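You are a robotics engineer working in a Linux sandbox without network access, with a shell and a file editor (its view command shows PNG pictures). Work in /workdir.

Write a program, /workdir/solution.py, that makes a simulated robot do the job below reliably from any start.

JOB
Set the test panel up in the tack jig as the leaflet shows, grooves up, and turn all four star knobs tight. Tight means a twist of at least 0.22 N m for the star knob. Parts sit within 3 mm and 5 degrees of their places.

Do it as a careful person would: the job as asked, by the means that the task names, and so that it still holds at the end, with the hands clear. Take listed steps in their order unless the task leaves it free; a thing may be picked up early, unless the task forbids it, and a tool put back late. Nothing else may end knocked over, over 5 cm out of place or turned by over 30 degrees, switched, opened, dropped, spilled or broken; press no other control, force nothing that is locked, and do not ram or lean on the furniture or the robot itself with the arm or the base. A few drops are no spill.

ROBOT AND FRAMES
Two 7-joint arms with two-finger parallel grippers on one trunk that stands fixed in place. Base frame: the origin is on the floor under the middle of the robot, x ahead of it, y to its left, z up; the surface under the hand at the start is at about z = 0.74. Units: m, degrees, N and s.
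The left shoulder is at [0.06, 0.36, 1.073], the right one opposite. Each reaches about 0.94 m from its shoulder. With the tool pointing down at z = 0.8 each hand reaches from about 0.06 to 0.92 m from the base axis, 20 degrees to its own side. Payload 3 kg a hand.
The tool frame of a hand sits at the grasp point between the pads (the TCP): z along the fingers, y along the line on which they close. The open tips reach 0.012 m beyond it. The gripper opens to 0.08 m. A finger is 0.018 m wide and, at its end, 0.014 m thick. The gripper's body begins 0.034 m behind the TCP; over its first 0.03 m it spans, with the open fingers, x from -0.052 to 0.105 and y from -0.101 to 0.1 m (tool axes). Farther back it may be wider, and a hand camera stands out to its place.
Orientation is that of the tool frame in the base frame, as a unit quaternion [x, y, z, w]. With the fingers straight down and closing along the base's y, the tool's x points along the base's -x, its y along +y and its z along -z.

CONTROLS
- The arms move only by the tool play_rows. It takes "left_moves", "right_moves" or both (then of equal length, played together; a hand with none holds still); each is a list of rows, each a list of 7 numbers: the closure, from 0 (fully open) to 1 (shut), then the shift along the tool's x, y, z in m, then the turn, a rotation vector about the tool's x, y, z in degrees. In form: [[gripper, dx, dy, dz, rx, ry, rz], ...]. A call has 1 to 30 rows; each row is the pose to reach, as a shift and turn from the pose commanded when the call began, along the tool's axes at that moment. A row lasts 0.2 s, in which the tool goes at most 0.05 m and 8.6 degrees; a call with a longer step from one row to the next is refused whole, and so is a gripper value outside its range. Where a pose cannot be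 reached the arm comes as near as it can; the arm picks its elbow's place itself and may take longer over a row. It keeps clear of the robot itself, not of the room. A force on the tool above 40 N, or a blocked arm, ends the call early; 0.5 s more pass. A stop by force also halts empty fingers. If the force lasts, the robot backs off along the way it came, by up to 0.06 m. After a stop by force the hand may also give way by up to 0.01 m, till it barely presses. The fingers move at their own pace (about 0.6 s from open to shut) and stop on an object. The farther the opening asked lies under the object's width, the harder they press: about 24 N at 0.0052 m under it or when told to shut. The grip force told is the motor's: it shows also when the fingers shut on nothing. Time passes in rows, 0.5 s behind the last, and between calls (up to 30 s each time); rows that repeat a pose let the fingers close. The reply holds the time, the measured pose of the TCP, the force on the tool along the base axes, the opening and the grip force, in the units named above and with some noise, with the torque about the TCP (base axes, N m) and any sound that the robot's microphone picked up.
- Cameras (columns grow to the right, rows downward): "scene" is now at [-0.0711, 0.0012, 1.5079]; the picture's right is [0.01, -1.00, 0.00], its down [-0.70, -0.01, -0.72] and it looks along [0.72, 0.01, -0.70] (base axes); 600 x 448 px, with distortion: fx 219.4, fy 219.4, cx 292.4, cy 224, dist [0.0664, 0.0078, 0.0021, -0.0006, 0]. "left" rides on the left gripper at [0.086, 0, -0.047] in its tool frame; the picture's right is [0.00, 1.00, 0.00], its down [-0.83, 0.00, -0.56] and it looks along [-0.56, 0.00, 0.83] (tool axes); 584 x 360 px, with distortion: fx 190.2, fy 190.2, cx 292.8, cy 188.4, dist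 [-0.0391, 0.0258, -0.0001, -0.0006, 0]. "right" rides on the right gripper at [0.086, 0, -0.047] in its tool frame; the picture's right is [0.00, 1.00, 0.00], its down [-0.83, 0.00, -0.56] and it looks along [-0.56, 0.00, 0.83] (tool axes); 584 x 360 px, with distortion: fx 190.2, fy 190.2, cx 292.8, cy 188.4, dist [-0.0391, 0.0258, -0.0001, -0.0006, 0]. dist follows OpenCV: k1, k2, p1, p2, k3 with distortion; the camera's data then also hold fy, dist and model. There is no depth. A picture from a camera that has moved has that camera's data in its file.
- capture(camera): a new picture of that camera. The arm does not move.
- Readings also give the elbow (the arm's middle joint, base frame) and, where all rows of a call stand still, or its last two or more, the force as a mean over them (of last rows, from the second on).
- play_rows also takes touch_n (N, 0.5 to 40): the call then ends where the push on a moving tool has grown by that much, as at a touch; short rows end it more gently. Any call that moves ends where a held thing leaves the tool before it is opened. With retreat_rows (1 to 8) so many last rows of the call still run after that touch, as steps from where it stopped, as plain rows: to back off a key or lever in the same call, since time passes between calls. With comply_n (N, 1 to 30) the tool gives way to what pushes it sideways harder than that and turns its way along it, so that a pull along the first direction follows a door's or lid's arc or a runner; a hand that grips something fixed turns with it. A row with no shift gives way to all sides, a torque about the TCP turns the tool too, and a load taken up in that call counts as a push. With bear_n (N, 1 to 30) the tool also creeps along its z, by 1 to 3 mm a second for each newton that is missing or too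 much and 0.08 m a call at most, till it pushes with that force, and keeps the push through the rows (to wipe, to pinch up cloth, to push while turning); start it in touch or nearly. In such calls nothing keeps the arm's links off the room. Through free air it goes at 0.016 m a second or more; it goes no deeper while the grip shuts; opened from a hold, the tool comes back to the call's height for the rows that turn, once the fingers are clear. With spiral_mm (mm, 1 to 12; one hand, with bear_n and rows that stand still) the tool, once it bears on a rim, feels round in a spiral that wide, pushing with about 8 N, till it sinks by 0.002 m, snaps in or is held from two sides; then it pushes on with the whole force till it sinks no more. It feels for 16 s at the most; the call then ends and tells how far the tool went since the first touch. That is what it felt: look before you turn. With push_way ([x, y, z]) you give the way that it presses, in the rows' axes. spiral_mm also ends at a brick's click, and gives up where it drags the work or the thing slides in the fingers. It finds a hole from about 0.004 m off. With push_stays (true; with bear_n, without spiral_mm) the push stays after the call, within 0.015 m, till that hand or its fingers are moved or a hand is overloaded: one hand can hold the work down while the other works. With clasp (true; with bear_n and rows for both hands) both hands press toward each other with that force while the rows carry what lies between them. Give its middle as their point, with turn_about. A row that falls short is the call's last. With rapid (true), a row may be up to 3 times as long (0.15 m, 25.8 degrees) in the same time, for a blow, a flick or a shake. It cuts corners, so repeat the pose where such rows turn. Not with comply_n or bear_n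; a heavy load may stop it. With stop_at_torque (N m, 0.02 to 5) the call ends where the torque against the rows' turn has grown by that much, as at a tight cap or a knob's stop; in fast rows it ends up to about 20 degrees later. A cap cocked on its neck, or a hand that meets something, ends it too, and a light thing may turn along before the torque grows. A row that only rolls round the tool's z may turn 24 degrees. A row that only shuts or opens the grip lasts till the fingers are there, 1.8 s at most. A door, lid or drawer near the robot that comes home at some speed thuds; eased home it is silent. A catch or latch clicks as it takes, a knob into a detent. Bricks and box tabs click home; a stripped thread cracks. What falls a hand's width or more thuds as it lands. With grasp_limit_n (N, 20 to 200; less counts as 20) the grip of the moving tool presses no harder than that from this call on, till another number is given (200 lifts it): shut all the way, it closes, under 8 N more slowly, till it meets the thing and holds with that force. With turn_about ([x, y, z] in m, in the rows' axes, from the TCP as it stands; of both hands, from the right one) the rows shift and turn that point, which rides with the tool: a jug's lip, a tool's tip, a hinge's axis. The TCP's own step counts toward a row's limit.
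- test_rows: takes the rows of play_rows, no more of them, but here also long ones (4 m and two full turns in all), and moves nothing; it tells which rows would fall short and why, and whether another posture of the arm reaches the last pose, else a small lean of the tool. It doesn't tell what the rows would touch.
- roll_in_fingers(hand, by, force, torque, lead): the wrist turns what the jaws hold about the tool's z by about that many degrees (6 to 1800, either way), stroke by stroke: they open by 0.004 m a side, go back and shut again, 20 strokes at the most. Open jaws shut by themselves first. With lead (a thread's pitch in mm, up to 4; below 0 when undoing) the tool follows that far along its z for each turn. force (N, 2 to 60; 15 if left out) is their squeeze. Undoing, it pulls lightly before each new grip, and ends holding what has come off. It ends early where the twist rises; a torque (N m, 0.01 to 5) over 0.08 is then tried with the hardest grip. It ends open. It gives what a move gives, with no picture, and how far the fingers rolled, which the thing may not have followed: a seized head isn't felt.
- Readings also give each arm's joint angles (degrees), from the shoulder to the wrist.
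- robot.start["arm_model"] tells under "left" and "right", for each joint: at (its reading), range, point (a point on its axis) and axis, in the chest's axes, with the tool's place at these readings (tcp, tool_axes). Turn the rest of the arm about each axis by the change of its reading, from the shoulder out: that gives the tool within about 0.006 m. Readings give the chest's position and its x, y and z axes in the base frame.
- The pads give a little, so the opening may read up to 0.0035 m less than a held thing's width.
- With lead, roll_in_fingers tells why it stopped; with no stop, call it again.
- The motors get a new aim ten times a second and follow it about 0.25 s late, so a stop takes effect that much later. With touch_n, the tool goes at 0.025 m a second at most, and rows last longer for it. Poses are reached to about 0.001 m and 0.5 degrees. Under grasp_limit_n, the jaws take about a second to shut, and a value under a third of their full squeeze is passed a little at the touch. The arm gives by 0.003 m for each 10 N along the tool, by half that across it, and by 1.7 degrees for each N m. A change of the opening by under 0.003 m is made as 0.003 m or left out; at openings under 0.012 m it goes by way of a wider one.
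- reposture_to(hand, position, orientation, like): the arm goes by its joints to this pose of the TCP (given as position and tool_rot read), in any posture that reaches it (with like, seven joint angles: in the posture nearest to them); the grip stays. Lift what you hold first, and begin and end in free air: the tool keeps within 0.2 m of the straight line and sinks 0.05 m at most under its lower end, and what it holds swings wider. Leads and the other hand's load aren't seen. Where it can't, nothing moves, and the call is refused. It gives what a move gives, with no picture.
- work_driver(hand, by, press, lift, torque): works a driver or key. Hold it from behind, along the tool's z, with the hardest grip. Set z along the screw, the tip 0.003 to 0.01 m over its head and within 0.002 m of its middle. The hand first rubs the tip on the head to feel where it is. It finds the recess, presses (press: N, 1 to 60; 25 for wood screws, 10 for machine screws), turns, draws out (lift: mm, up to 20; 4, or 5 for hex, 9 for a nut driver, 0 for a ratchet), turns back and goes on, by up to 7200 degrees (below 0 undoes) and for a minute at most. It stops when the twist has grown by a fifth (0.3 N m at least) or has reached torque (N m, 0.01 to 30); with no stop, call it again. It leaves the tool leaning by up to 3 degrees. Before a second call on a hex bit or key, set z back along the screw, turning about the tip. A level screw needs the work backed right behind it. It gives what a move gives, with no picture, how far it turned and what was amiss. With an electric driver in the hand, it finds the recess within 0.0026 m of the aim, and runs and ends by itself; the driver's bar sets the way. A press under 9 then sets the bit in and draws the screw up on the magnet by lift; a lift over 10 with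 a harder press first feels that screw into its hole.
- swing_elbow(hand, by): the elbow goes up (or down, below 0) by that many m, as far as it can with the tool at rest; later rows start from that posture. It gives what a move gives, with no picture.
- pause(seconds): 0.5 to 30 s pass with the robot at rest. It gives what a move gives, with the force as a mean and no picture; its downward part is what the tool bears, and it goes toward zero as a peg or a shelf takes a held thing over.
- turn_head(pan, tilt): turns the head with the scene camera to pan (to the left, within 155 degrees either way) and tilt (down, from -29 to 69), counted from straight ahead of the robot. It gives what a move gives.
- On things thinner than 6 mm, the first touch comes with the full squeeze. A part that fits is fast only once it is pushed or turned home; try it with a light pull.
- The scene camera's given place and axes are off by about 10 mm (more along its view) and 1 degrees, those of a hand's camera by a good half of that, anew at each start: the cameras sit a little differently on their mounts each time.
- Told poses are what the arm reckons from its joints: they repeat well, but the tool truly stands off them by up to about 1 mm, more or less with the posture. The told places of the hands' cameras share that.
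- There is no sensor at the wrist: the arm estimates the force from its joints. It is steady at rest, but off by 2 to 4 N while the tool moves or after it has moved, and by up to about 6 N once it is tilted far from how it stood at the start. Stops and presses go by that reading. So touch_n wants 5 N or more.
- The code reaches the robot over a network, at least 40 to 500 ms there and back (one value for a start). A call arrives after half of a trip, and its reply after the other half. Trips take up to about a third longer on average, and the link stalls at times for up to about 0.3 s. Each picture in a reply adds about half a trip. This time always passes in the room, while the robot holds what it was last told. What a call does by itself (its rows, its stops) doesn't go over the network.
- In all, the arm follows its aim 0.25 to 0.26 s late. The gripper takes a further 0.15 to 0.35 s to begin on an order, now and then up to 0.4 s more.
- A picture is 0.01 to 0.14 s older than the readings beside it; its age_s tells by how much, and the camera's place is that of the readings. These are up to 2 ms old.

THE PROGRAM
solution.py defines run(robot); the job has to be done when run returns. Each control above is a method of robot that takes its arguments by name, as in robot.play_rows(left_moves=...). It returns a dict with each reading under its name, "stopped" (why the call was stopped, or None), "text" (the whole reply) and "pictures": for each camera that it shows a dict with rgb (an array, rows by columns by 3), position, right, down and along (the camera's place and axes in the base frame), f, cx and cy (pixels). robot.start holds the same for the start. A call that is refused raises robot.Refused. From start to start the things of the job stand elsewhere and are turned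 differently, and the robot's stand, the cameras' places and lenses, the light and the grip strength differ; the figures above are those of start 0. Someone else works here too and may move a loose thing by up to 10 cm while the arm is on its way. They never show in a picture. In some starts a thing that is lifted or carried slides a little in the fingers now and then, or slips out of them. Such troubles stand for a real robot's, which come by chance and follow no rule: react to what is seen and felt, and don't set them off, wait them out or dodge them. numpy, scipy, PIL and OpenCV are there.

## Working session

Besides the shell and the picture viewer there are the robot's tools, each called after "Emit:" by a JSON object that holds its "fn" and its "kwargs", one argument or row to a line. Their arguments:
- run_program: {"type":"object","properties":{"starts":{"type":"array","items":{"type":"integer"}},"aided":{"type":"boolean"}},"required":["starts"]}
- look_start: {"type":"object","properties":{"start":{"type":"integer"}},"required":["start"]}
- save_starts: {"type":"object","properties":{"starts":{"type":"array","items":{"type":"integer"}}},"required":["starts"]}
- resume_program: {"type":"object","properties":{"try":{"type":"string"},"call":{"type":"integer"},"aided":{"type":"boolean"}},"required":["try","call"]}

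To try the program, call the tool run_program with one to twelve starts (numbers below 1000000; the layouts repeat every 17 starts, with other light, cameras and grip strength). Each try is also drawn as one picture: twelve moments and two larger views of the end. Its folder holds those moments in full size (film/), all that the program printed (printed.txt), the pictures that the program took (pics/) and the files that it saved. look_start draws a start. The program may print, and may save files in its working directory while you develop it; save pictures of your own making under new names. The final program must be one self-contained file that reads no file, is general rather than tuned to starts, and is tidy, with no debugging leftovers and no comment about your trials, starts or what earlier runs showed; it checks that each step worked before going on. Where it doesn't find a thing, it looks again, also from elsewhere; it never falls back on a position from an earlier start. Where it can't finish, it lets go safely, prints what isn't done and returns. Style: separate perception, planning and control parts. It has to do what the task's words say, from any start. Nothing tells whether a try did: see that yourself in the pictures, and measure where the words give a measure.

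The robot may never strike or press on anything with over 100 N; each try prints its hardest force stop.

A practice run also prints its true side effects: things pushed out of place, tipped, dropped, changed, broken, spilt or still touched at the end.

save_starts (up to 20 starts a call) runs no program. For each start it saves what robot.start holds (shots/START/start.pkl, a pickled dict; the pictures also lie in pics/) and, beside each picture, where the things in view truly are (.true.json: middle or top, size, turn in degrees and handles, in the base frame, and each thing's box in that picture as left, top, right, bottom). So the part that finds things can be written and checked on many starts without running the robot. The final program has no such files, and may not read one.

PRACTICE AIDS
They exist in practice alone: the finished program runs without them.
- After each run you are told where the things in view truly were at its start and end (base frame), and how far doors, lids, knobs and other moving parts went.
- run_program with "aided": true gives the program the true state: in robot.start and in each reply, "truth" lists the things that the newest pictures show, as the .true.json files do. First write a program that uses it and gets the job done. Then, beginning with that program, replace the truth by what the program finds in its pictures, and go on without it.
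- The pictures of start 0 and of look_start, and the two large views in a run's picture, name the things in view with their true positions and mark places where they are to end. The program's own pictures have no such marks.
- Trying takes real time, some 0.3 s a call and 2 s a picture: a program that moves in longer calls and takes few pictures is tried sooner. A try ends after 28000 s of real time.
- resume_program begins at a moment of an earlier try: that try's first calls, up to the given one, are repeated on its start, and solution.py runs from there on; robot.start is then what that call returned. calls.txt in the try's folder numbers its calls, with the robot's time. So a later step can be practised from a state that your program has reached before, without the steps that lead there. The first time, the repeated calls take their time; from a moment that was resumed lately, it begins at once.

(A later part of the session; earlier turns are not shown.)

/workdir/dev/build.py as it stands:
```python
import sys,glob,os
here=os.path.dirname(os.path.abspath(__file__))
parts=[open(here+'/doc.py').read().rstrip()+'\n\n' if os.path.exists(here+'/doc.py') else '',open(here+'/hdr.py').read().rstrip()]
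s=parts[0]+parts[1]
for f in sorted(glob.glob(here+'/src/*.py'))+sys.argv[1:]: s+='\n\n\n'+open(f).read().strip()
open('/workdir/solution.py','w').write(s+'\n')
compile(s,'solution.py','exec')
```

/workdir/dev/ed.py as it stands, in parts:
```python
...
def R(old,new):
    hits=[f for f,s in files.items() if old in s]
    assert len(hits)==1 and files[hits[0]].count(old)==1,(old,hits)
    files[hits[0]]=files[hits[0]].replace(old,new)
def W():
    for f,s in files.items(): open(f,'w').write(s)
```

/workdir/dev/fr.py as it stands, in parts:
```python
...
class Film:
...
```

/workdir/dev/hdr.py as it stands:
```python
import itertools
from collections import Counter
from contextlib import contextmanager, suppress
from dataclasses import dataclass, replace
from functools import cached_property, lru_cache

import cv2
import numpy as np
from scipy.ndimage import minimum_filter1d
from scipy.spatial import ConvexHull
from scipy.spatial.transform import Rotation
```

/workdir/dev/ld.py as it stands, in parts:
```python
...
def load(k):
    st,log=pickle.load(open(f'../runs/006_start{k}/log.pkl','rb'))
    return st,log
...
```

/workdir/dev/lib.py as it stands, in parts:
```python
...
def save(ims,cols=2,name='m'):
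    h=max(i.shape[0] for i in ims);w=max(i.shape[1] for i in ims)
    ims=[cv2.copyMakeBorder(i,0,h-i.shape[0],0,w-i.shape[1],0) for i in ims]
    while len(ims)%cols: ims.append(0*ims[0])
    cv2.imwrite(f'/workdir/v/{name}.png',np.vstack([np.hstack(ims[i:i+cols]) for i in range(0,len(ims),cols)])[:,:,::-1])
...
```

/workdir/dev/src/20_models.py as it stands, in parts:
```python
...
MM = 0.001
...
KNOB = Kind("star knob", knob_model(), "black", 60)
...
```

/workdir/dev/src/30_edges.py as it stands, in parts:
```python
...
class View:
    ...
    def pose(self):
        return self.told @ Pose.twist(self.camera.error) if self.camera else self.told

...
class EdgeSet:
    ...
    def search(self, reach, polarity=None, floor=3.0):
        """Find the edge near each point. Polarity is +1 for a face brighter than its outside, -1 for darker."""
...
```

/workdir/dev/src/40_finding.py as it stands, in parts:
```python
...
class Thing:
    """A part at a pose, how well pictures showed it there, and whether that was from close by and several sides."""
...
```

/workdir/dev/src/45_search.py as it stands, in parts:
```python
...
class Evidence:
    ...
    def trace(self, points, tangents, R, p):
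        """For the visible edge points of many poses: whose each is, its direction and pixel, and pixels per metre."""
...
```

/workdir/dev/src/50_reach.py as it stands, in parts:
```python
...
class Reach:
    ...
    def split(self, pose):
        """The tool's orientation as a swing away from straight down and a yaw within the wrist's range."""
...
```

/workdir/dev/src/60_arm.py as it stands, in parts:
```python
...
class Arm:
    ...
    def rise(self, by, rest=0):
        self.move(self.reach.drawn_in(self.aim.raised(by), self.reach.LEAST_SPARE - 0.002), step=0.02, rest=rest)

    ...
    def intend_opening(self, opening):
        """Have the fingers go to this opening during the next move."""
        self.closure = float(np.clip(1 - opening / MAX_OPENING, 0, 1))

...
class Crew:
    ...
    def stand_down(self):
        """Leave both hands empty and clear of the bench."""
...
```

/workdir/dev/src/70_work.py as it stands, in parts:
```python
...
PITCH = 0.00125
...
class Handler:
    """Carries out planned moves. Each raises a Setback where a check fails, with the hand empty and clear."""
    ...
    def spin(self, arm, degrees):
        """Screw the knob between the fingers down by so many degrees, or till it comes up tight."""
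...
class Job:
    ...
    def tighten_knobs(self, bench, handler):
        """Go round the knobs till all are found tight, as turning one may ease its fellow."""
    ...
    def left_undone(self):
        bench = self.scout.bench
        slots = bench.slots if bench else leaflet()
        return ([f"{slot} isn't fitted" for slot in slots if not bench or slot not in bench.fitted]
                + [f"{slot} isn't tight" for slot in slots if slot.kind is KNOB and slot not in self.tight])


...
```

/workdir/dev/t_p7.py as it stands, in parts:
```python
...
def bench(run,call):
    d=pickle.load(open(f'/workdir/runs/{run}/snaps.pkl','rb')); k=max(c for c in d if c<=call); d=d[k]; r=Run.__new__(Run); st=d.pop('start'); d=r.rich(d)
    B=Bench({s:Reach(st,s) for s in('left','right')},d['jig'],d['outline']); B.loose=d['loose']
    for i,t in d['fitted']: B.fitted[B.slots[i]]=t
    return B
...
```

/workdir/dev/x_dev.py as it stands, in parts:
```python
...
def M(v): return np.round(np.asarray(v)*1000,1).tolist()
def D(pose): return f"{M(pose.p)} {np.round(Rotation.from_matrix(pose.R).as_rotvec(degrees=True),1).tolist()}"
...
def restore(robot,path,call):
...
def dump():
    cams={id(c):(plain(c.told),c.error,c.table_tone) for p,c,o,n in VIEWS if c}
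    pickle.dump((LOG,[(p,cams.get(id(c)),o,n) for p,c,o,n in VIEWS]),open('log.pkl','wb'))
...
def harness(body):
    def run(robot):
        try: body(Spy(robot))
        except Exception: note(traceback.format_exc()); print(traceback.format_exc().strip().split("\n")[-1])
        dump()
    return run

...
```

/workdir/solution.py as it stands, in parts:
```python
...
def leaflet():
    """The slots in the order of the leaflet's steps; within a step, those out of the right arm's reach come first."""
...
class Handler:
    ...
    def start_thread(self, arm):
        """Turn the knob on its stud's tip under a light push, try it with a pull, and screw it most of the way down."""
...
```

Emit:
{"fn": "resume_program", "kwargs": {
  "try": "054_start135",
  "call": 623
}}

```text
start 135: the program ran to its end; ended at 2217 s after 28 calls; force stops 0; side effects: none; picture: runs/056_start135/film.png
truly, at the start (base frame, m): stop pin middle [0.746, -0.162, 0.77], turned -83.0 degrees; stop pin middle [0.752, -0.213, 0.77], turned -83.0 degrees; stop pin middle [0.759, -0.265, 0.77], turned -83.0 degrees; stop pin middle [0.765, -0.316, 0.77], turned -83.0 degrees; backing bar middle [0.586, 0.291, 0.747], turned -90.0 degrees; sill plank middle [0.907, 0.369, 0.759], turned -74.0 degrees; clamp bar middle [0.837, -0.276, 0.746], turned -87.0 degrees; backing bar middle [0.627, 0.303, 0.747], turned -92.0 degrees; sill plank middle [0.698, 0.293, 0.759], turned 84.0 degrees; clamp bar middle [0.906, -0.226, 0.746], turned -84.0 degrees; middle plank middle [0.797, 0.347, 0.751], turned -98.0 degrees; run-off tab middle [0.566, -0.101, 0.758], turned -91.0 degrees; run-off tab middle [0.605, -0.158, 0.758], turned -127.0 degrees; run-off tab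 middle [0.567, -0.242, 0.758], turned -95.0 degrees; run-off tab middle [0.614, -0.355, 0.758], turned -112.0 degrees; star knob middle [0.668, -0.166, 0.753], turned -5.0 degrees
truly, at the end (base frame, m): stop pin middle [0.671, 0.0, 0.768], turned 37.0 degrees; stop pin middle [0.67, 0.1, 0.768], turned 46.0 degrees; backing bar middle [0.728, 0.05, 0.767], turned -90.0 degrees; sill plank middle [0.802, 0.05, 0.795], turned -90.0 degrees; clamp bar middle [0.816, 0.05, 0.82], turned -90.0 degrees; sill plank middle [0.708, 0.049, 0.794], turned 90.0 degrees; clamp bar middle [0.694, 0.05, 0.819], turned -90.0 degrees; middle plank middle [0.755, 0.049, 0.786], turned -90.0 degrees; run-off tab middle [0.777, 0.146, 0.778], turned 91.0 degrees; run-off tab middle [0.733, -0.046, 0.778], turned 90.0 degrees; run-off tab middle [0.733, 0.146, 0.778], turned 90.0 degrees; run-off tab middle [0.777, -0.046, 0.778], turned 90.0 degrees; star knob middle [0.817, 0.15, 0.838], turned -171.0 degrees; star knob middle [0.694, 0.15, 0.838], turned -80.0 degrees; star knob middle [0.694, -0.05, 0.839], turned -49.0 degrees; star knob middle [0.817, -0.05, 0.84], turned 126.0 degrees
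4(0.01)), (-4.8, 33.9, np.float64(0.09)), (-4.8, 33.9, np.float64(0.09)), (-8.1, 33.9, np.float64(0.15)), (-9.7, 33.9, np.float64(0.07)), (-9.7, 33.9, np.float64(-0.01)), (-9.7, 33.9, np.float64(0.07)), (-12.9, 33.9, np.float64(0.14)), (-11.3, 33.9, np.float64(0.09)), (-12.9, 33.9, np.float64(0.07)), (-12.9, 33.9, np.float64(0.1)), (-14.4, 33.9, np.float64(0.08)), (-16.0, 33.9, np.float64(0.1)), (-16.0, 33.9, np.float64(0.18)), (-16.3, 33.9, np.float64(0.17)), (-17.9, 33.9, np.float64(0.08)), (-19.4, 33.9, np.float64(0.09)), (-17.9, 33.9, np.float64(0.1)), (-19.4, 33.9, np.float64(0.05)), (-19.4, 33.9, np.float64(0.1)), (-22.6, 33.9, np.float64(0.03)), (-21.3, 33.9, np.float64(0.06))]
open [ 0.13 -0.31  0.14]
time_s: 2171.0
left_position: [0.645, 0.5407, 0.9314]
left_tool_rot: [0.009, 1.0, 0.0, -0.001]
left_force: [1.0, -0.3, -0.5]
left_mean force: [0.91, -0.27, -0.37]
left_torque: [-0.01, 0.05, -0.09]
left_opening: 0.08
left_grip_force: 0.1
left_joint angles: [-13.1, 20.5, -4.3, 112.6, 2.0, 47.1, -19.5]
left_elbow: [0.2422, 0.4093, 1.3399]
right_position: [0.8158, -0.0496, 0.8502]
right_tool_rot: [0.307, 0.949, -0.011, 0.071]
right_force: [-0.9, 0.5, 0.9]
right_mean force: [-0.78, 0.74, 0.85]
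right_torque: [0.1, 0.06, 0.14]
right_opening: 0.0523
right_grip_force: 0.1
right_joint angles: [27.1, 68.0, -7.9, 44.4, 1.1, 62.6, 59.8]
right_elbow: [0.353, -0.2229, 1.116]
chest position: [0.0, 0.0, 1.0728]
chest axes: [[1.0, 0.0, 0.0], [0.0, 1.0, 0.0], [0.0, 0.0, 1.0]]
head pan, tilt: [-0.4, 44.3]
fingers rolled: 1.0
strokes: 2
stopped: the twist at the wrist rose to the torque asked for
time_s: 2217.2
left_position: [0.645, 0.5407, 0.9313]
left_tool_rot: [0.009, 1.0, 0.0, -0.001]
left_force: [1.0, -0.4, 1.1]
left_mean force: [1.05, -0.48, 1.0]
left_torque: [-0.02, 0.02, -0.06]
left_opening: 0.08
left_grip_force: 0.1
left_joint angles: [-13.1, 20.5, -4.3, 112.6, 2.0, 47.1, -19.5]
left_elbow: [0.2422, 0.4093, 1.3399]
right_position: [0.8162, -0.0503, 0.8479]
right_tool_rot: [-0.526, 0.848, -0.06, 0.031]
right_force: [-0.7, 0.2, 0.1]
right_mean force: [-0.51, 0.44, -0.03]
right_torque: [0.18, -0.13, 0.08]
right_opening: 0.0526
right_grip_force: 0.1
right_joint angles: [21.2, 69.8, 5.5, 41.0, -12.6, 65.3, -35.8]
right_elbow: [0.36, -0.2347, 1.105]
chest position: [0.0, 0.0, 1.0728]
chest axes: [[1.0, 0.0, 0.0], [0.0, 1.0, 0.0], [0.0, 0.0, 1.0]]
head pan, tilt: [-0.4, 44.3]
fingers rolled: 294.0
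strokes: 4
stopped: the twist at the wrist rose to the torque asked for
```

```bash
cd /workdir/dev; sed -n 80,125p x_dev.py; cat ed.py; grep -n "spin" src/*.py; ls ../runs/053_start120; python - <<'EOF'
import pickle
d=pickle.load(open('/workdir/runs/053_start120/snaps.pkl','rb')); print([(k,len(v['fitted'])) for k,v in d.items()][-6:]); print(list(d.values())[-1]['cams'])
EOF
```

```text
    d=pickle.load(open(path,'rb'))[call]; CALLS[0]=call
    robot.start={**d.pop('start'),**robot.start}
    d=rich(d); J=Job(robot); C=J.crew
    for s,a in C.arms.items():
        a.camera=HandCamera(d['cams'][s][0]); a.camera.error,a.camera.table_tone=d['cams'][s][1:]; a.easy_posture=d['easy'][s]; a.reach.failed=d['failed'][s]
    J.scout.jig_for=d['jig_for']; C.busy=set(d['busy']); B=C.bench=J.scout.bench=Bench({s:a.reach for s,a in C.arms.items()},d['jig'],d['outline']); B.loose=d['loose']; B.missing=d['missing']
    for i,t in d['fitted']: B.fitted[B.slots[i]]=t
    return J
def lean_of(T): return round(np.degrees(np.arcsin(np.clip(T.R[2,0],-1,1))))
def describe(J,slot,m):
    snapshot(J); t=f't={CLOCK[0]:.0f}'
    if m is None: return f'NO MOVE {slot} {t}'
    if isinstance(m,Drag): return f'DRAG {m.thing.kind.name} {M(m.thing.pose.p)} {M(m.shifts[-1])} lean {lean_of(m.press.tool)} {t}'
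    if m.slot: return f'FIT {slot} {m.side} {m.cost:.1f} {M(m.grip.tool.p)} lean {lean_of(m.grip.tool)} {t}'
    return f'MOVE {m.thing.kind.name} {m.side} {m.cost:.1f} {M(m.thing.centre)} tilt {m.take.part.tilt:.0f}>{m.leave.part.tilt:.0f} lean {lean_of(m.take.tool)}>{lean_of(m.leave.tool)} w {M(m.grip.width)} to {M(m.leave.part.p)} {t}'
def dump():
    cams={id(c):(plain(c.told),c.error,c.table_tone) for p,c,o,n in VIEWS if c}
    pickle.dump((LOG,[(p,cams.get(id(c)),o,n) for p,c,o,n in VIEWS]),open('log.pkl','wb'))
_do=Job.do
def _job_do(self):
    try: _do(self)
    except Setback: raise
    except Exception: note(traceback.format_exc()); raise
Job.do=_job_do
def harness(body):
    def run(robot):
        try: body(Spy(robot))
        except Exception: note(traceback.format_exc()); print(traceback.format_exc().strip().split("\n")[-1])
        dump()
    return run

_run=run
run=harness(_run)
import glob
files={f:open(f).read() for f in glob.glob('/workdir/dev/src/*.py')}
def R(old,new):
    hits=[f for f,s in files.items() if old in s]
    assert len(hits)==1 and files[hits[0]].count(old)==1,(old,hits)
    files[hits[0]]=files[hits[0]].replace(old,new)
def W():
    for f,s in files.items(): open(f,'w').write(s)
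src/70_work.py:242:        self.spin(arm, 1800)
src/70_work.py:244:    def spin(self, arm, degrees):
src/70_work.py:287:                self.spin(arm, 1080)
calls.txt
film
film.png
log.pkl
notes.txt
pics
printed.txt
snaps.pkl
solution.py
trace.txt
[(313, 14), (322, 14), (339, 15), (363, 16), (385, 17), (408, 18)]
{'left': [('Pose', array([ 0.08515774, -0.00013981, -0.04766707]), array([[-1.17940004e-03, -8.26515690e-01, -5.62912447e-01],
       [ 9.99999214e-01, -1.21366580e-03, -3.13166443e-04],
       [-4.24350605e-04, -5.62912374e-01,  8.26516472e-01]])), array([ 0.00151792, -0.00017423,  0.00860616,  0.00183631,  0.01035001,
       -0.00699072]), array([ 0.25682884, -0.3412562 ,  4.4983387 ], dtype=float32)], 'right': [('Pose', array([ 8.56177358e-02,  7.29371405e-05, -4.68629704e-02]), array([[-1.22891885e-03, -8.26650014e-01, -5.62715065e-01],
       [ 9.99999238e-01, -9.50195427e-04, -7.88034444e-04],
       [ 1.16739403e-04, -5.62715605e-01,  8.26650552e-01]])), array([-0.00316207,  0.00416608, -0.00562114,  0.00019013,  0.00391825,
        0.00222106]), array([ 0.2617749 , -0.32824153,  4.4330263 ], dtype=float32)]}
```

```bash
cd /workdir/dev; python - <<'EOF'
from ed import *
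R('''    def spin(self, arm, degrees):
        """Screw the knob between the fingers down by so many degrees, or till it comes up tight."""''','''    def spin(self, arm, degrees, torque=SPIN_TORQUES[0]):
        """Screw the knob between the fingers down by so many degrees, or till the twist rises to this torque."""''')
R("torque=0.35, lead=PITCH / MM","torque=torque, lead=PITCH / MM")
R("PROOF_TWIST = 0.5\n","PROOF_TWIST = 0.5\nSPIN_TORQUES = (0.35, 0.35, 0.6, 0.6, 0.6, 0.6)\n")
R("        for attempt in range(5):\n            arm.intend_opening(stand.opening)","        for attempt, torque in enumerate(SPIN_TORQUES):\n            arm.intend_opening(stand.opening)")
R("self.spin(arm, 1080)","self.spin(arm, 1080, torque)")
W()
EOF
cat > t_cams.py <<'EOF'
from fr import *
import fr,pickle
class F2(Film):
    def __init__(s,run):
        import builtins
        fr.sorted=lambda l: builtins.sorted(l,key=lambda f:int(os.path.basename(f).split('_')[0]))
        Film.__init__(s,run)
f=F2('054_start135')
d=pickle.load(open('/workdir/runs/053_start120/snaps.pkl','rb'))[408]
P=lambda x:('Pose',x.p.copy(),x.R.copy())
d['cams']={s:[P(c.told),c.error,c.table_tone] for s,c in f.cams.items()}
d['jig_for']={s:P(j) for s,j in f.jig_for.items()}; d['busy']=['right']; d['loose']=[t for t in d['loose'] if t[1]!='star knob']
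print({k:D(v) for k,v in f.jig_for.items()})
pickle.dump({623:d},open('/workdir/dev/snap135.pkl','wb'))
EOF
python t_cams.py
cat > x_probe.py <<'EOF'
def body(robot):
    J=restore(robot,'/workdir/dev/snap135.pkl',623); B=J.scout.bench
    for s in B.slots:
        if s not in B.fitted: B.fitted[s]=Thing(s.kind,B.jig.pose@s.place,1.0,True)
    J.crew.arms['right'].rise(0.06,rest=2)
    H=Handler(J.crew,J.scout); tw=H.twist
    def twist(arm,axis):
        t=tw(arm,axis); print(arm.side,M(axis),'twist',round(t,2),flush=True); return t
    H.twist=twist
    J.tight={s for s in B.slots if s.kind is KNOB and s.place.p[1]>0}
    J.tighten_knobs(B,H); J.crew.stand_down(); print(J.left_undone())
run=harness(body)
EOF
python build.py x_dev.py x_probe.py
```

```text
{'left': '[755.1, 50.5, 761.0] [0.0, 0.0, 0.0]', 'right': '[755.2, 49.8, 759.4] [0.0, 0.0, 0.1]'}
```

Emit:
{"fn": "resume_program", "kwargs": {
  "try": "054_start135",
  "call": 623
}}

```text
start 135: the program ran to its end; ended at 2548 s after 175 calls; force stops 0; side effects: none; picture: runs/057_start135/film.png
truly, at the start (base frame, m): stop pin middle [0.746, -0.162, 0.77], turned -83.0 degrees; stop pin middle [0.752, -0.213, 0.77], turned -83.0 degrees; stop pin middle [0.759, -0.265, 0.77], turned -83.0 degrees; stop pin middle [0.765, -0.316, 0.77], turned -83.0 degrees; backing bar middle [0.586, 0.291, 0.747], turned -90.0 degrees; sill plank middle [0.907, 0.369, 0.759], turned -74.0 degrees; clamp bar middle [0.837, -0.276, 0.746], turned -87.0 degrees; backing bar middle [0.627, 0.303, 0.747], turned -92.0 degrees; sill plank middle [0.698, 0.293, 0.759], turned 84.0 degrees; clamp bar middle [0.906, -0.226, 0.746], turned -84.0 degrees; middle plank middle [0.797, 0.347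, 0.751], turned -98.0 degrees; run-off tab middle [0.566, -0.101, 0.758], turned -91.0 degrees; run-off tab middle [0.605, -0.158, 0.758], turned -127.0 degrees; run-off tab middle [0.567, -0.242, 0.758], turned -95.0 degrees; run-off tab middle [0.614, -0.355, 0.758], turned -112.0 degrees; star knob middle [0.668, -0.166, 0.753], turned -5.0 degrees
truly, at the end (base frame, m): stop pin middle [0.671, 0.0, 0.768], turned 37.0 degrees; stop pin middle [0.84, 0.0, 0.768], turned 36.0 degrees; stop pin middle [0.67, 0.1, 0.768], turned 46.0 degrees; sill plank middle [0.802, 0.05, 0.795], turned -90.0 degrees; clamp bar middle [0.816, 0.05, 0.82], turned -90.0 degrees; sill plank middle [0.708, 0.049, 0.794], turned 90.0 degrees; clamp bar middle [0.693, 0.05, 0.819], turned -90.0 degrees; middle plank middle [0.755, 0.049, 0.786], turned -90.0 degrees; run-off tab middle [0.777, 0.146, 0.778], turned 91.0 degrees; run-off tab middle [0.733, -0.046, 0.779], turned 90.0 degrees; run-off tab middle [0.733, 0.146, 0.778], turned 90.0 degrees; run-off tab middle [0.777, -0.046, 0.778], turned 90.0 degrees; star knob middle [0.817, 0.15, 0.838], turned -171.0 degrees; star knob middle [0.694, 0.15, 0.838], turned -80.0 degrees; star knob middle [0.694, -0.05, 0.838], turned 0.0 degrees; star knob middle [0.816, -0.05, 0.84], turned 103.0 degrees
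right [816.9, -50.1, 824.4] twist -0.03
right [816.9, -50.1, 824.4] twist 0.24
right [816.9, -50.1, 824.4] twist 0.26
right [816.9, -50.1, 824.4] twist 0.12
right [816.9, -50.1, 824.4] twist 0.57
right [693.9, -50.4, 824.4] twist 0.03
right [693.9, -50.4, 824.4] twist 0.78
left [693.5, 150.5, 826.0] twist 0.7
left [816.5, 150.6, 826.0] twist 0.89
[]
```

```bash
cd /workdir/dev; grep -n "roll_in" ../runs/057_start135/trace.txt | cut -c1-330; awk -F' ' '{print}' ../runs/057_start135/trace.txt | sed -n '100,122p' | sed 's/play_rows right//; s/j=\[.*\] stop/stop/' | cut -c1-170; python final.py; diff ../solution.py old/final_cand2.py; awk 'length>120' ../solution.py | wc -l
```

```text
22:[646] t=2168.4 roll_in_fingers right n=0 {'hand': 'right', 'by': 1080.0, 'force': 15, 'torque': 0.35, 'lead': 1.25} p=[816.2, -49.8, 850.4] F=[-0.3, 0.9, 1.3] T=[0.18, 0.05, 0.2] open=0.0522 grip=0.1 j=[26, 68, -7, 45, 1, 62, 55] stop=the twist at the wrist rose to the torque asked for []
46:[671] t=2220.3 roll_in_fingers right n=0 {'hand': 'right', 'by': 1080.0, 'force': 15, 'torque': 0.35, 'lead': 1.25} p=[816.0, -50.2, 850.7] F=[-1.4, -0.6, 0.8] T=[0.27, -0.18, 0.09] open=0.0523 grip=0.1 j=[22, 64, 0, 52, -2, 56, 18] stop=the twist at the wrist rose to the torque asked for []
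70:[696] t=2294.2 roll_in_fingers right n=0 {'hand': 'right', 'by': 1080.0, 'force': 15, 'torque': 0.6, 'lead': 1.25} p=[815.5, -49.7, 851.3] F=[-0.6, 0.1, -0.3] T=[0.46, -0.01, -0.12] open=0.0523 grip=0.0 j=[26, 65, -6, 50, 2, 59, 54] stop=the twist at the wrist rose to the torque asked for []
94:[721] t=2356.4 roll_in_fingers right n=0 {'hand': 'right', 'by': 1080.0, 'force': 15, 'torque': 0.6, 'lead': 1.25} p=[816.5, -49.8, 852.1] F=[-0.2, 0.3, 0.2] T=[0.14, -0.08, 0.06] open=0.0526 grip=0.0 j=[21, 73, 8, 34, -16, 70, -81] stop=the twist at the wrist rose to the torque asked for []
132:[761] t=2471.6 roll_in_fingers right n=0 {'hand': 'right', 'by': 1080.0, 'force': 15, 'torque': 0.35, 'lead': 1.25} p=[694.0, -50.4, 849.5] F=[-0.3, 0.5, 0.5] T=[0.27, -0.09, 0.08] open=0.0523 grip=0.2 j=[8, 45, 22, 88, -19, 50, -83] stop=the twist at the wrist rose to the torque asked for []
[728] t=2372.6  n=2 {} p=[816.3, -50.0, 850.3] F=[-3.8, -2.1, 3.3] T=[0.53, -0.06, -0.15] open=0.0339 grip=32.0 stop=None []
[729] t=2374.1  n=2 {} p=[816.3, -50.0, 850.3] F=[0.3, -0.2, 0.6] T=[0.66, -0.12, 0.28] open=0.0339 grip=31.9 stop=None []
[730] t=2375.4  n=2 {} p=[816.3, -50.0, 850.3] F=[1.2, 0.8, 0.6] T=[0.14, -0.01, 0.24] open=0.0339 grip=31.8 stop=None []
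[731] t=2376.8  n=2 {} p=[816.3, -50.0, 850.3] F=[1.6, 1.1, 0.5] T=[0.08, 0.01, 0.25] open=0.0339 grip=32.2 stop=None []
[732] t=2378.1  n=2 {} p=[816.3, -50.0, 850.3] F=[1.4, 0.2, 0.0] T=[0.55, 0.02, 0.31] open=0.0339 grip=32.4 stop=None []
[733] t=2379.5  n=2 {} p=[816.3, -50.0, 850.3] F=[1.1, 0.6, -0.5] T=[0.02, 0.01, 0.35] open=0.0339 grip=32.1 stop=None []
[734] t=2380.9  n=2 {} p=[816.3, -50.0, 850.3] F=[1.5, 1.0, -0.6] T=[0.01, 0.03, 0.32] open=0.0339 grip=32.4 stop=None []
[735] t=2382.2  n=2 {} p=[816.3, -50.0, 850.3] F=[1.4, 0.8, -0.5] T=[0.01, 0.0, 0.33] open=0.0339 grip=31.7 stop=None []
[736] t=2383.5  n=2 {} p=[816.3, -50.0, 850.3] F=[2.3, 2.8, -0.2] T=[-0.01, -0.26, 0.56] open=0.0339 grip=31.7 stop=None []
[737] t=2385.7  n=2 {} p=[816.2, -50.0, 850.2] F=[-0.8, -0.2, -0.4] T=[0.17, -0.22, 0.19] open=0.052 grip=0.0 stop=None []
[738] t=2387.1  n=2 {} p=[816.3, -50.0, 850.3] F=[-0.8, -0.2, -0.1] T=[0.18, -0.21, 0.19] open=0.052 grip=0.0 stop=None []
[739] t=2389.4  n=7 {} p=[816.4, -50.3, 910.7] F=[0.6, 0.8, -1.4] T=[0.32, 0.01, 0.11] open=0.052 grip=0.0 stop=None []
[740] t=2394.0  n=18 {} p=[693.7, -50.4, 890.0] F=[-0.7, 0.2, -0.2] T=[0.29, 0.04, 0.04] open=0.052 grip=0.1 stop=None []
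[742] t=2397.8  n=9 {'touch_n': 15} p=[693.8, -50.7, 849.7] F=[-0.8, -0.9, 1.5] T=[0.33, -0.27, 0.23] open=0.052 grip=0.1 stop=None []
[743] t=2399.9  n=2 {} p=[693.7, -50.6, 849.7] F=[-0.9, -0.7, 1.6] T=[0.31, -0.26, 0.25] open=0.0339 grip=31.4 stop=None []
[744] t=2401.2  n=2 {} p=[693.7, -50.6, 849.7] F=[-0.8, -0.8, 1.6] T=[0.35, -0.23, 0.36] open=0.0339 grip=31.9 stop=None []
[745] t=2402.6  n=2 {} p=[693.7, -50.6, 849.7] F=[-1.0, -0.3, 1.1] T=[0.43, -0.2, 0.3] open=0.0339 grip=31.6 stop=None []
[746] t=2404.0  n=2 {} p=[693.7, -50.6, 849.7] F=[-0.8, -0.3, 1.1] T=[0.45, -0.13, 0.28] open=0.0339 grip=32.0 stop=None []
[747] t=2405.4  n=2 {} p=[693.7, -50.6, 849.7] F=[0.3, -0.3, 0.5] T=[0.38, 0.05, 0.32] open=0.0339 grip=31.7 stop=None []
[748] t=2407.0  n=2 {} p=[693.7, -50.6, 849.7] F=[0.0, -0.2, 0.6] T=[0.34, -0.03, 0.29] open=0.0339 grip=31.9 stop=None []
[749] t=2408.4  n=2 {} p=[693.7, -50.6, 849.7] F=[-0.9, -0.7, 0.7] T=[0.44, -0.14, 0.26] open=0.0339 grip=32.7 stop=None []
[750] t=2409.8  n=2 {} p=[693.6, -50.6, 849.7] F=[-0.4, -0.8, 1.0] T=[0.5, -0.04, 0.3] open=0.0339 grip=32.6 stop=None []
[751] t=2411.2  n=2 {} p=[693.6, -50.6, 849.7] F=[0.0, -0.2, 1.0] T=[0.46, -0.05, 0.34] open=0.0339 grip=31.3 stop=None []
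undefined []
unused in plate_edges {'facing_lower'}
unused in top_edges {'facing_lower'}
unused attrs set()
2845 lines; longest 120 over 130: 0
2480d2479
< SPIN_TORQUES = (0.35, 0.35, 0.6, 0.6, 0.6, 0.6)
2706,2707c2705,2706
<     def spin(self, arm, degrees, torque=SPIN_TORQUES[0]):
<         """Screw the knob between the fingers down by so many degrees, or till the twist rises to this torque."""
---
>     def spin(self, arm, degrees):
>         """Screw the knob between the fingers down by so many degrees, or till it comes up tight."""
2710c2709
<             rolled += arm.roll(degrees - rolled, torque=torque, lead=PITCH / MM)
---
>             rolled += arm.roll(degrees - rolled, torque=0.35, lead=PITCH / MM)
2736c2735
<         for attempt, torque in enumerate(SPIN_TORQUES):
---
>         for attempt in range(5):
2746c2745
<                 self.spin(arm, 1080, torque)
---
>                 self.spin(arm, 1080)
0
```

```bash
cd /workdir/runs; python - <<'EOF'
import glob,re
for d in sorted(glob.glob('053_start*')):
    out=[]
    for l in open(d+'/trace.txt'):
        if 'roll_in' in l:
            by=float(re.search(r"'by': ([\d.]+)",l).group(1)); p=re.search(r'p=\[([^\]]*)\]',l).group(1).split(',')
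            k=('F' if float(p[0])>755 else 'N')+('L' if float(p[1])>50 else 'R')
            out.append(f"{k}:{by:.0f}{'T' if 'torque asked' in l else ''}@{float(p[2])-800:.0f}")
    print(d[-3:],' '.join(out))
EOF
sed -n '/roll_in/p' 054_start135/calls.txt | head -8
```

```text
120 FL:1800@54 FL:790@52 NL:1800@60 NL:770@56 FR:1800@58 FR:860@55 NR:1800@54 NR:800@50 FL:1080T@50 NL:1080T@49 FR:1080T@50 NR:1080T@49
121 FL:1800@56 FL:790@53 NL:1800@57 NL:820@54 FR:1800@58 FR:870@54 NR:1800@54 NR:790@52 FL:1080T@48 NL:1080T@49 FR:1080T@52 NR:1080T@49
122 FL:1800@60 FL:790@57 NL:1800@57 NL:820@54 FR:1800@58 FR:870@55 NR:1800@54 NR:790@51 FL:1080T@48 FL:1080T@51 NL:1080T@48 FR:1080T@52 NR:1080T@49
123 FL:1800@54 FL:790@50 NL:1800@58 NL:820@54 FR:1800@59 FR:870@54 NR:1800@55 NR:790@50 FL:1080T@49 NL:1080T@50 FR:1080T@50 NR:1080T@47
124 FL:1800@54 FL:790@52 NL:1800@58 NL:820@53 FR:1800@58 FR:870@54 NR:1800@52 NR:790@50 FL:1080T@51 NL:1080T@49 FR:1080T@51 NR:1080T@48
125 FL:1800@55 FL:790@53 NL:1800@63 NL:770@56 FR:1800@57 FR:860@55 NR:1800@54 NR:790@51 FL:1080T@50 NL:1080T@50 FR:1080T@51 NR:1080T@47
126 FL:1800@53 FL:790@49 NL:1800@58 NL:770@57 FR:1800@57 FR:860@55 NR:1800@54 NR:790@52 FL:1080T@48 FL:1080T@49 NL:1080T@48 NL:1080T@50 FR:1080T@50 NR:1080@49 NR:875T@50
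127 FL:1800@56 FL:790@52 NL:1800@64 NL:820@54 FR:1800@63 FR:860@58 NR:1800@57 NR:790@54 FL:1080T@50 FL:1080T@51 NL:1080T@50 FR:1080T@53 NR:1080T@50
128 FL:1800@57 FL:790@54 FL:180@53 NL:1800@57 NL:820@54 FR:1800@58 FR:860@54 NR:1800@54 NR:790@51 FL:1080T@50 FL:1080T@50 NL:1080T@48 FR:1080T@51 NR:1080T@49
129 FL:1800@54 FL:790@54 NL:1800@58 NL:820@57 FR:1800@58 FR:860@54 NR:1800@62 NR:790@58 FL:1080T@48 NL:1080T@49 FR:1080T@52 NR:1080T@49
130 FL:1800@54 FL:790@52 NL:1800@54 NL:770@52 FR:1800@57 FR:860@54 NR:1800@55 NR:790@52 FL:1080T@49 FL:1080T@49 NL:1080T@48 NL:1080T@49 FR:1080T@50 NR:1080T@48
131 FL:1800@57 FL:850@55 NL:1800@57 NL:820@54 FR:1800@58 FR:870@55 NR:1800@57 NR:790@54 FL:1080T@50 NL:1080T@50 FR:1080T@50 NR:1080T@48
353 1017.9 s roll_in_fingers
355 1082.9 s roll_in_fingers
383 1210.6 s roll_in_fingers
385 1276.7 s roll_in_fingers
442 1492.8 s roll_in_fingers
444 1558.1 s roll_in_fingers
480 1685.0 s roll_in_fingers
517 1781.9 s roll_in_fingers
```

```bash
cd /workdir/dev; grep -n "start_thread" -B12 -A6 src/70_work.py | sed -n 1,40p; grep -n "class Handler" -A10 src/70_work.py
```

```text
127-        note(' dragged', round(seen.score, 2), D(thing.pose.inv() @ seen.pose))
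128-        if seen.score < 0.3:
129-            raise Setback(f"the {thing.kind.name} didn't come along")
130-        thing.pose = seen.pose
131-
132-    def fit(self, arm, move):
133-        """Take a part, bring it into its slot, let go and see that it sits there."""
134-        slot, bench = move.slot, self.bench
135-        self.take(arm, move)
136-        self.insert(arm, move)
137-        as_planned = arm.pose.p[2] - move.leave.tool.p[2] < LEAST_SLIDE
138-        if slot.kind is KNOB:
139:            self.start_thread(arm)
140-        arm.let_go(move.leave.opening)
141-        bench.forget(move.thing)
142-        move.thing.pose = (bench.jig.pose @ slot.place).raised(0.001 * (slot.kind is KNOB))
143-        bench.fitted[slot] = move.thing
144-        self.scout.confirm(arm, slot, as_planned and slot.kind is not BACKING)
145-
--
216-        note('  lower', M(arm.pose.p - tool.p), arm.force)
217-        if (kind is KNOB or kind is TAB and short > SEATED) and arm.pose.p[2] - move.leave.tool.p[2] > MOST_SLIDE:
218-            raise Setback(f"the {kind.name} has slid down in the fingers")
219-        if short > SEATED and kind is not KNOB:
220-            short = arm.lower(tool, 14, beyond)
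221-            note('  firm', M(arm.pose.p - tool.p), arm.force)
222-        if short > SEATED and kind in (BACKING, TAB, PIN, CLAMP) and early < 0.001:
223-            arm.press([arm.aim] * 3, 8, spiral_mm=3)
224-            short = arm.pose.p[2] - tool.p[2]
225-            note('  spiral', M(arm.pose.p - tool.p), arm.force, arm.stopped[28:60])
226-        return short
227-
228:    def start_thread(self, arm):
229-        """Turn the knob on its stud's tip under a light push, try it with a pull, and screw it most of the way down."""
230-        start, hub = arm.pose, arm.load.pose.p
231-        turns = [start.turned(start.R[:, 2], angle, hub) for angle in range(0, 49, 4)]
232-        arm.press([pose.raised(-0.002) for pose in turns[:1] * 3 + turns + turns[-1:]], 7)
233-        low = arm.aim
234-        note('  turned', D(turns[-1].inv() @ low), arm.force, arm.opening, arm.stopped[:30])
14:class Handler:
15-    """Carries out planned moves. Each raises a Setback where a check fails, with the hand empty and clear."""
16-
17-    def __init__(self, crew, scout):
18-        self.crew, self.scout, self.bench = crew, scout, scout.bench
19-
20-    def carry_out(self, move):
21-        arm = self.crew.use(move.side)
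22-        try:
23-            if isinstance(move, Drag):
24-                self.drag(arm, move)
```

```bash
cd /workdir/dev; python - <<'EOF'
from ed import *
R("        self.crew, self.scout, self.bench = crew, scout, scout.bench\n\n    def carry_out","        self.crew, self.scout, self.bench = crew, scout, scout.bench\n        self.screwed_on = set()\n\n    def carry_out")
R("            self.start_thread(arm)\n","            self.start_thread(arm)\n            self.screwed_on.add(slot)\n")
R('''        """Go round the knobs till all are found tight, as turning one may ease its fellow."""
        slots = [slot for slot in bench.slots if slot.kind is KNOB]
''','''        """Go round the knobs till all are found tight, as turning one may ease its fellow.

        A knob that hasn't been screwed down yet comes first, lest its fellow lever the clamp bar up under it.
        """
        slots = [slot for slot in bench.slots if slot.kind is KNOB]
        slots.sort(key=lambda slot: slot in handler.screwed_on)
''')
W()
EOF
python final.py; diff ../solution.py old/final_cand2.py; cd ..; python -c "
import solution as s
k=[x for x in s.leaflet() if x.kind is s.KNOB]; done={k[0],k[1],k[3]}; k.sort(key=lambda x:x in done); print([str(x) for x in k])"; rm -rf __pycache__; cp solution.py dev/old/final_cand3.py
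```

```text
undefined []
unused in plate_edges {'facing_lower'}
unused in top_edges {'facing_lower'}
unused attrs set()
2851 lines; longest 120 over 130: 0
2480d2479
< SPIN_TORQUES = (0.35, 0.35, 0.6, 0.6, 0.6, 0.6)
2492d2490
<         self.screwed_on = set()
2610d2607
<             self.screwed_on.add(slot)
2708,2709c2705,2706
<     def spin(self, arm, degrees, torque=SPIN_TORQUES[0]):
<         """Screw the knob between the fingers down by so many degrees, or till the twist rises to this torque."""
---
>     def spin(self, arm, degrees):
>         """Screw the knob between the fingers down by so many degrees, or till it comes up tight."""
2712c2709
<             rolled += arm.roll(degrees - rolled, torque=torque, lead=PITCH / MM)
---
>             rolled += arm.roll(degrees - rolled, torque=0.35, lead=PITCH / MM)
2738c2735
<         for attempt, torque in enumerate(SPIN_TORQUES):
---
>         for attempt in range(5):
2748c2745
<                 self.spin(arm, 1080, torque)
---
>                 self.spin(arm, 1080)
2822,2825c2819
<         """Go round the knobs till all are found tight, as turning one may ease its fellow.
< 
<         A knob that hasn't been screwed down yet comes first, lest its fellow lever the clamp bar up under it.
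<         """
---
>         """Go round the knobs till all are found tight, as turning one may ease its fellow."""
2827d2820
<         slots.sort(key=lambda slot: slot in handler.screwed_on)
['the far right star knob', 'the far left star knob', 'the near left star knob', 'the near right star knob']
```

Emit:
{"fn": "run_program", "kwargs": {
  "starts": [144,145,146,147]
}}

```text
start 144: the program ran to its end; ended at 2265 s after 712 calls; force stops 0; side effects: none; picture: runs/058_start144/film.png
truly, at the start (base frame, m): stop pin middle [0.76, -0.2, 0.77], turned -94.0 degrees; stop pin middle [0.756, -0.252, 0.77], turned -94.0 degrees; stop pin middle [0.753, -0.304, 0.77], turned -94.0 degrees; stop pin middle [0.75, -0.356, 0.77], turned -94.0 degrees; backing bar middle [0.56, 0.3, 0.747], turned -92.0 degrees; sill plank middle [0.925, 0.267, 0.759], turned -90.0 degrees; clamp bar middle [0.817, -0.24, 0.746], turned -90.0 degrees; backing bar middle [0.617, 0.292, 0.747], turned -86.0 degrees; sill plank middle [0.687, 0.365, 0.759], turned 84.0 degrees; clamp bar middle [0.915, -0.234, 0.746], turned -81.0 degrees; middle plank middle [0.815, 0.376, 0.751], turned -99.0 degrees; run-off tab middle [0.59, -0.038, 0.758], turned -92.0 degrees; run-off tab middle [0.585, -0.24, 0.758], turned -58.0 degrees; run-off tab middle [0.61, -0.294, 0.758], turned -91.0 degrees; run-off tab middle [0.616, -0.41, 0.758], turned -80.0 degrees; star knob middle [0.64, -0.153, 0.753], turned 15.0 degrees
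truly, at the end (base frame, m): stop pin middle [0.839, 0.1, 0.768], turned -114.0 degrees; stop pin middle [0.671, 0.0, 0.768], turned 33.0 degrees; stop pin middle [0.84, 0.0, 0.768], turned 31.0 degrees; stop pin middle [0.671, 0.1, 0.768], turned 38.0 degrees; sill plank middle [0.803, 0.05, 0.794], turned -90.0 degrees; clamp bar middle [0.816, 0.05, 0.819], turned -90.0 degrees; sill plank middle [0.707, 0.051, 0.794], turned 90.0 degrees; clamp bar middle [0.693, 0.049, 0.819], turned -90.0 degrees; middle plank middle [0.755, 0.051, 0.786], turned -90.0 degrees; run-off tab middle [0.777, 0.146, 0.778], turned 90.0 degrees; run-off tab middle [0.733, 0.146, 0.778], turned 90.0 degrees; run-off tab middle [0.733, -0.045, 0.778], turned -90.0 degrees; run-off tab middle [0.777, -0.046, 0.778], turned 90.0 degrees; star knob middle [0.816, 0.15, 0.838], turned 47.0 degrees; star knob middle [0.694, -0.05, 0.838], turned 0.0 degrees; star knob middle [0.694, 0.15, 0.838], turned -81.0 degrees
Setback: the clamp bar didn't come along
The panel is set up and all four knobs are tight.

start 145: the program ran to its end; ended at 2200 s after 706 calls; force stops 0; side effects: none; picture: runs/058_start145/film.png
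truly, at the start (base frame, m): stop pin middle [0.739, -0.194, 0.77], turned -81.0 degrees; stop pin middle [0.747, -0.245, 0.77], turned -81.0 degrees; stop pin middle [0.754, -0.297, 0.77], turned -81.0 degrees; stop pin middle [0.762, -0.348, 0.77], turned -81.0 degrees; backing bar middle [0.557, 0.351, 0.747], turned -89.0 degrees; sill plank middle [0.898, 0.295, 0.759], turned -104.0 degrees; clamp bar middle [0.835, -0.262, 0.746], turned -90.0 degrees; backing bar middle [0.612, 0.297, 0.747], turned -91.0 degrees; sill plank middle [0.702, 0.368, 0.759], turned 97.0 degrees; clamp bar middle [0.912, -0.148, 0.746], turned -100.0 degrees; middle plank middle [0.794, 0.308, 0.751], turned -89.0 degrees; run-off tab middle [0.617, -0.15, 0.758], turned -93.0 degrees; run-off tab middle [0.567, -0.173, 0.758], turned -72.0 degrees; run-off tab middle [0.574, -0.286, 0.758], turned -62.0 degrees; run-off tab middle [0.607, -0.4, 0.758], turned -68.0 degrees; star knob middle [0.678, -0.166, 0.753], turned 6.0 degrees
truly, at the end (base frame, m): stop pin middle [0.839, 0.1, 0.768], turned -146.0 degrees; stop pin middle [0.67, 0.0, 0.768], turned 40.0 degrees; stop pin middle [0.67, 0.1, 0.768], turned 50.0 degrees; stop pin middle [0.839, 0.0, 0.768], turned 52.0 degrees; sill plank middle [0.803, 0.05, 0.794], turned -90.0 degrees; clamp bar middle [0.816, 0.05, 0.819], turned 90.0 degrees; sill plank middle [0.707, 0.051, 0.794], turned 90.0 degrees; clamp bar middle [0.693, 0.049, 0.819], turned -90.0 degrees; middle plank middle [0.756, 0.05, 0.786], turned -90.0 degrees; run-off tab middle [0.733, 0.146, 0.778], turned 90.0 degrees; run-off tab middle [0.777, 0.146, 0.778], turned -90.0 degrees; run-off tab middle [0.733, -0.045, 0.778], turned -90.0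 degrees; run-off tab middle [0.777, -0.046, 0.778], turned 90.0 degrees; star knob middle [0.816, 0.15, 0.838], turned -84.0 degrees; star knob middle [0.694, 0.15, 0.838], turned -73.0 degrees; star knob middle [0.694, -0.05, 0.838], turned 0.0 degrees
Setback: the run-off tab slipped out of the fingers
Setback: the sill plank slipped out of the fingers
Setback: the stop pin slipped out of the fingers
Setback: the stop pin slipped out of the fingers
The panel is set up and all four knobs are tight.

start 146: the program ran to its end; ended at 2303 s after 724 calls; force stops 0; side effects: none; picture: runs/058_start146/film.png
truly, at the start (base frame, m): stop pin middle [0.771, -0.146, 0.77], turned -94.0 degrees; stop pin middle [0.767, -0.197, 0.77], turned -94.0 degrees; stop pin middle [0.763, -0.249, 0.77], turned -94.0 degrees; stop pin middle [0.759, -0.301, 0.77], turned -94.0 degrees; backing bar middle [0.58, 0.323, 0.747], turned -100.0 degrees; sill plank middle [0.898, 0.308, 0.759], turned -84.0 degrees; clamp bar middle [0.821, -0.275, 0.746], turned -90.0 degrees; backing bar middle [0.646, 0.388, 0.747], turned -93.0 degrees; sill plank middle [0.712, 0.319, 0.759], turned 86.0 degrees; clamp bar middle [0.91, -0.193, 0.746], turned -86.0 degrees; middle plank middle [0.801, 0.306, 0.751], turned -80.0 degrees; run-off tab middle [0.583, -0.062, 0.758], turned -121.0 degrees; run-off tab middle [0.621, -0.225, 0.758], turned -78.0 degrees; run-off tab middle [0.595, -0.28, 0.758], turned -93.0 degrees; run-off tab middle [0.616, -0.365, 0.758], turned -55.0 degrees; star knob middle [0.657, -0.155, 0.753], turned -29.0 degrees
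truly, at the end (base frame, m): stop pin middle [0.839, 0.1, 0.768], turned -124.0 degrees; stop pin middle [0.671, 0.0, 0.768], turned 30.0 degrees; stop pin middle [0.67, 0.1, 0.768], turned 27.0 degrees; stop pin middle [0.839, 0.0, 0.768], turned 27.0 degrees; sill plank middle [0.802, 0.05, 0.794], turned -90.0 degrees; clamp bar middle [0.816, 0.049, 0.819], turned 90.0 degrees; sill plank middle [0.707, 0.049, 0.794], turned 90.0 degrees; clamp bar middle [0.693, 0.05, 0.819], turned 90.0 degrees; middle plank middle [0.755, 0.049, 0.786], turned -90.0 degrees; run-off tab middle [0.777, 0.145, 0.778], turned 90.0 degrees; run-off tab middle [0.733, 0.146, 0.778], turned 90.0 degrees; run-off tab middle [0.733, -0.046, 0.779], turned -90.0 degrees; run-off tab middle [0.777, -0.046, 0.778], turned 90.0 degrees; star knob middle [0.816, 0.15, 0.838], turned -82.0 degrees; star knob middle [0.694, 0.15, 0.838], turned -72.0 degrees; star knob middle [0.816, -0.05, 0.838], turned 1.0 degrees
Setback: the clamp bar slipped out of the fingers
The panel is set up and all four knobs are tight.

start 147: the program ran to its end; ended at 2227 s after 705 calls; force stops 0; side effects: none; picture: runs/058_start147/film.png
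truly, at the start (base frame, m): stop pin middle [0.775, -0.152, 0.77], turned -104.0 degrees; stop pin middle [0.763, -0.202, 0.77], turned -104.0 degrees; stop pin middle [0.75, -0.253, 0.77], turned -104.0 degrees; stop pin middle [0.738, -0.303, 0.77], turned -104.0 degrees; backing bar middle [0.56, 0.29, 0.747], turned -92.0 degrees; sill plank middle [0.902, 0.379, 0.759], turned -109.0 degrees; clamp bar middle [0.839, -0.238, 0.746], turned -92.0 degrees; backing bar middle [0.608, 0.382, 0.747], turned -96.0 degrees; sill plank middle [0.69, 0.371, 0.759], turned 89.0 degrees; clamp bar middle [0.91, -0.214, 0.746], turned -93.0 degrees; middle plank middle [0.779, 0.324, 0.751], turned -82.0 degrees; run-off tab middle [0.573, -0.167, 0.758], turned -73.0 degrees; run-off tab middle [0.587, -0.221, 0.758], turned -81.0 degrees; run-off tab middle [0.588, -0.31, 0.758], turned -75.0 degrees; run-off tab middle [0.637, -0.414, 0.758], turned -104.0 degrees; star knob middle [0.637, -0.16, 0.753], turned -16.0 degrees
truly, at the end (base frame, m): stop pin middle [0.839, 0.1, 0.768], turned -147.0 degrees; stop pin middle [0.67, 0.0, 0.768], turned 22.0 degrees; stop pin middle [0.839, 0.0, 0.768], turned 12.0 degrees; stop pin middle [0.67, 0.1, 0.768], turned 21.0 degrees; sill plank middle [0.802, 0.051, 0.794], turned -90.0 degrees; clamp bar middle [0.817, 0.049, 0.819], turned 90.0 degrees; sill plank middle [0.706, 0.051, 0.794], turned 90.0 degrees; clamp bar middle [0.693, 0.05, 0.819], turned 90.0 degrees; middle plank middle [0.754, 0.049, 0.786], turned -90.0 degrees; run-off tab middle [0.777, 0.147, 0.779], turned -90.0 degrees; run-off tab middle [0.733, 0.146, 0.778], turned 90.0 degrees; run-off tab middle [0.777, -0.046, 0.778], turned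 90.0 degrees; run-off tab middle [0.733, -0.046, 0.778], turned -90.0 degrees; star knob middle [0.694, 0.15, 0.838], turned -83.0 degrees; star knob middle [0.816, 0.15, 0.838], turned -21.0 degrees; star knob middle [0.816, -0.05, 0.838], turned -60.0 degrees
Setback: the grip missed the star knob
The panel is set up and all four knobs are tight.
```

```bash
cd /workdir; cmp solution.py dev/old/final_cand3.py && echo same; grep -nE "open\(|pickle|truth|note\(|TODO" solution.py | head; ls runs/058_start144/film | tail -4; python - <<'EOF'
from PIL import Image
ims=[Image.open(f'runs/058_start{s}/film.png').convert('RGB') for s in (144,145,146,147)]
w,h=ims[0].size; print(w,h)
ims=[i.crop((0,int(h*0.55),w,h)) for i in ims]
W,H=ims[0].size; m=Image.new('RGB',(2*W,2*H))
for k,i in enumerate(ims): m.paste(i,(k%2*W,k//2*H))
m.thumbnail((2200,2200)); m.save('v/end.png')
EOF
```

```text
same
08_1251s.png
09_1506s.png
10_1870s.png
11_2265s.png
1280 1000
```

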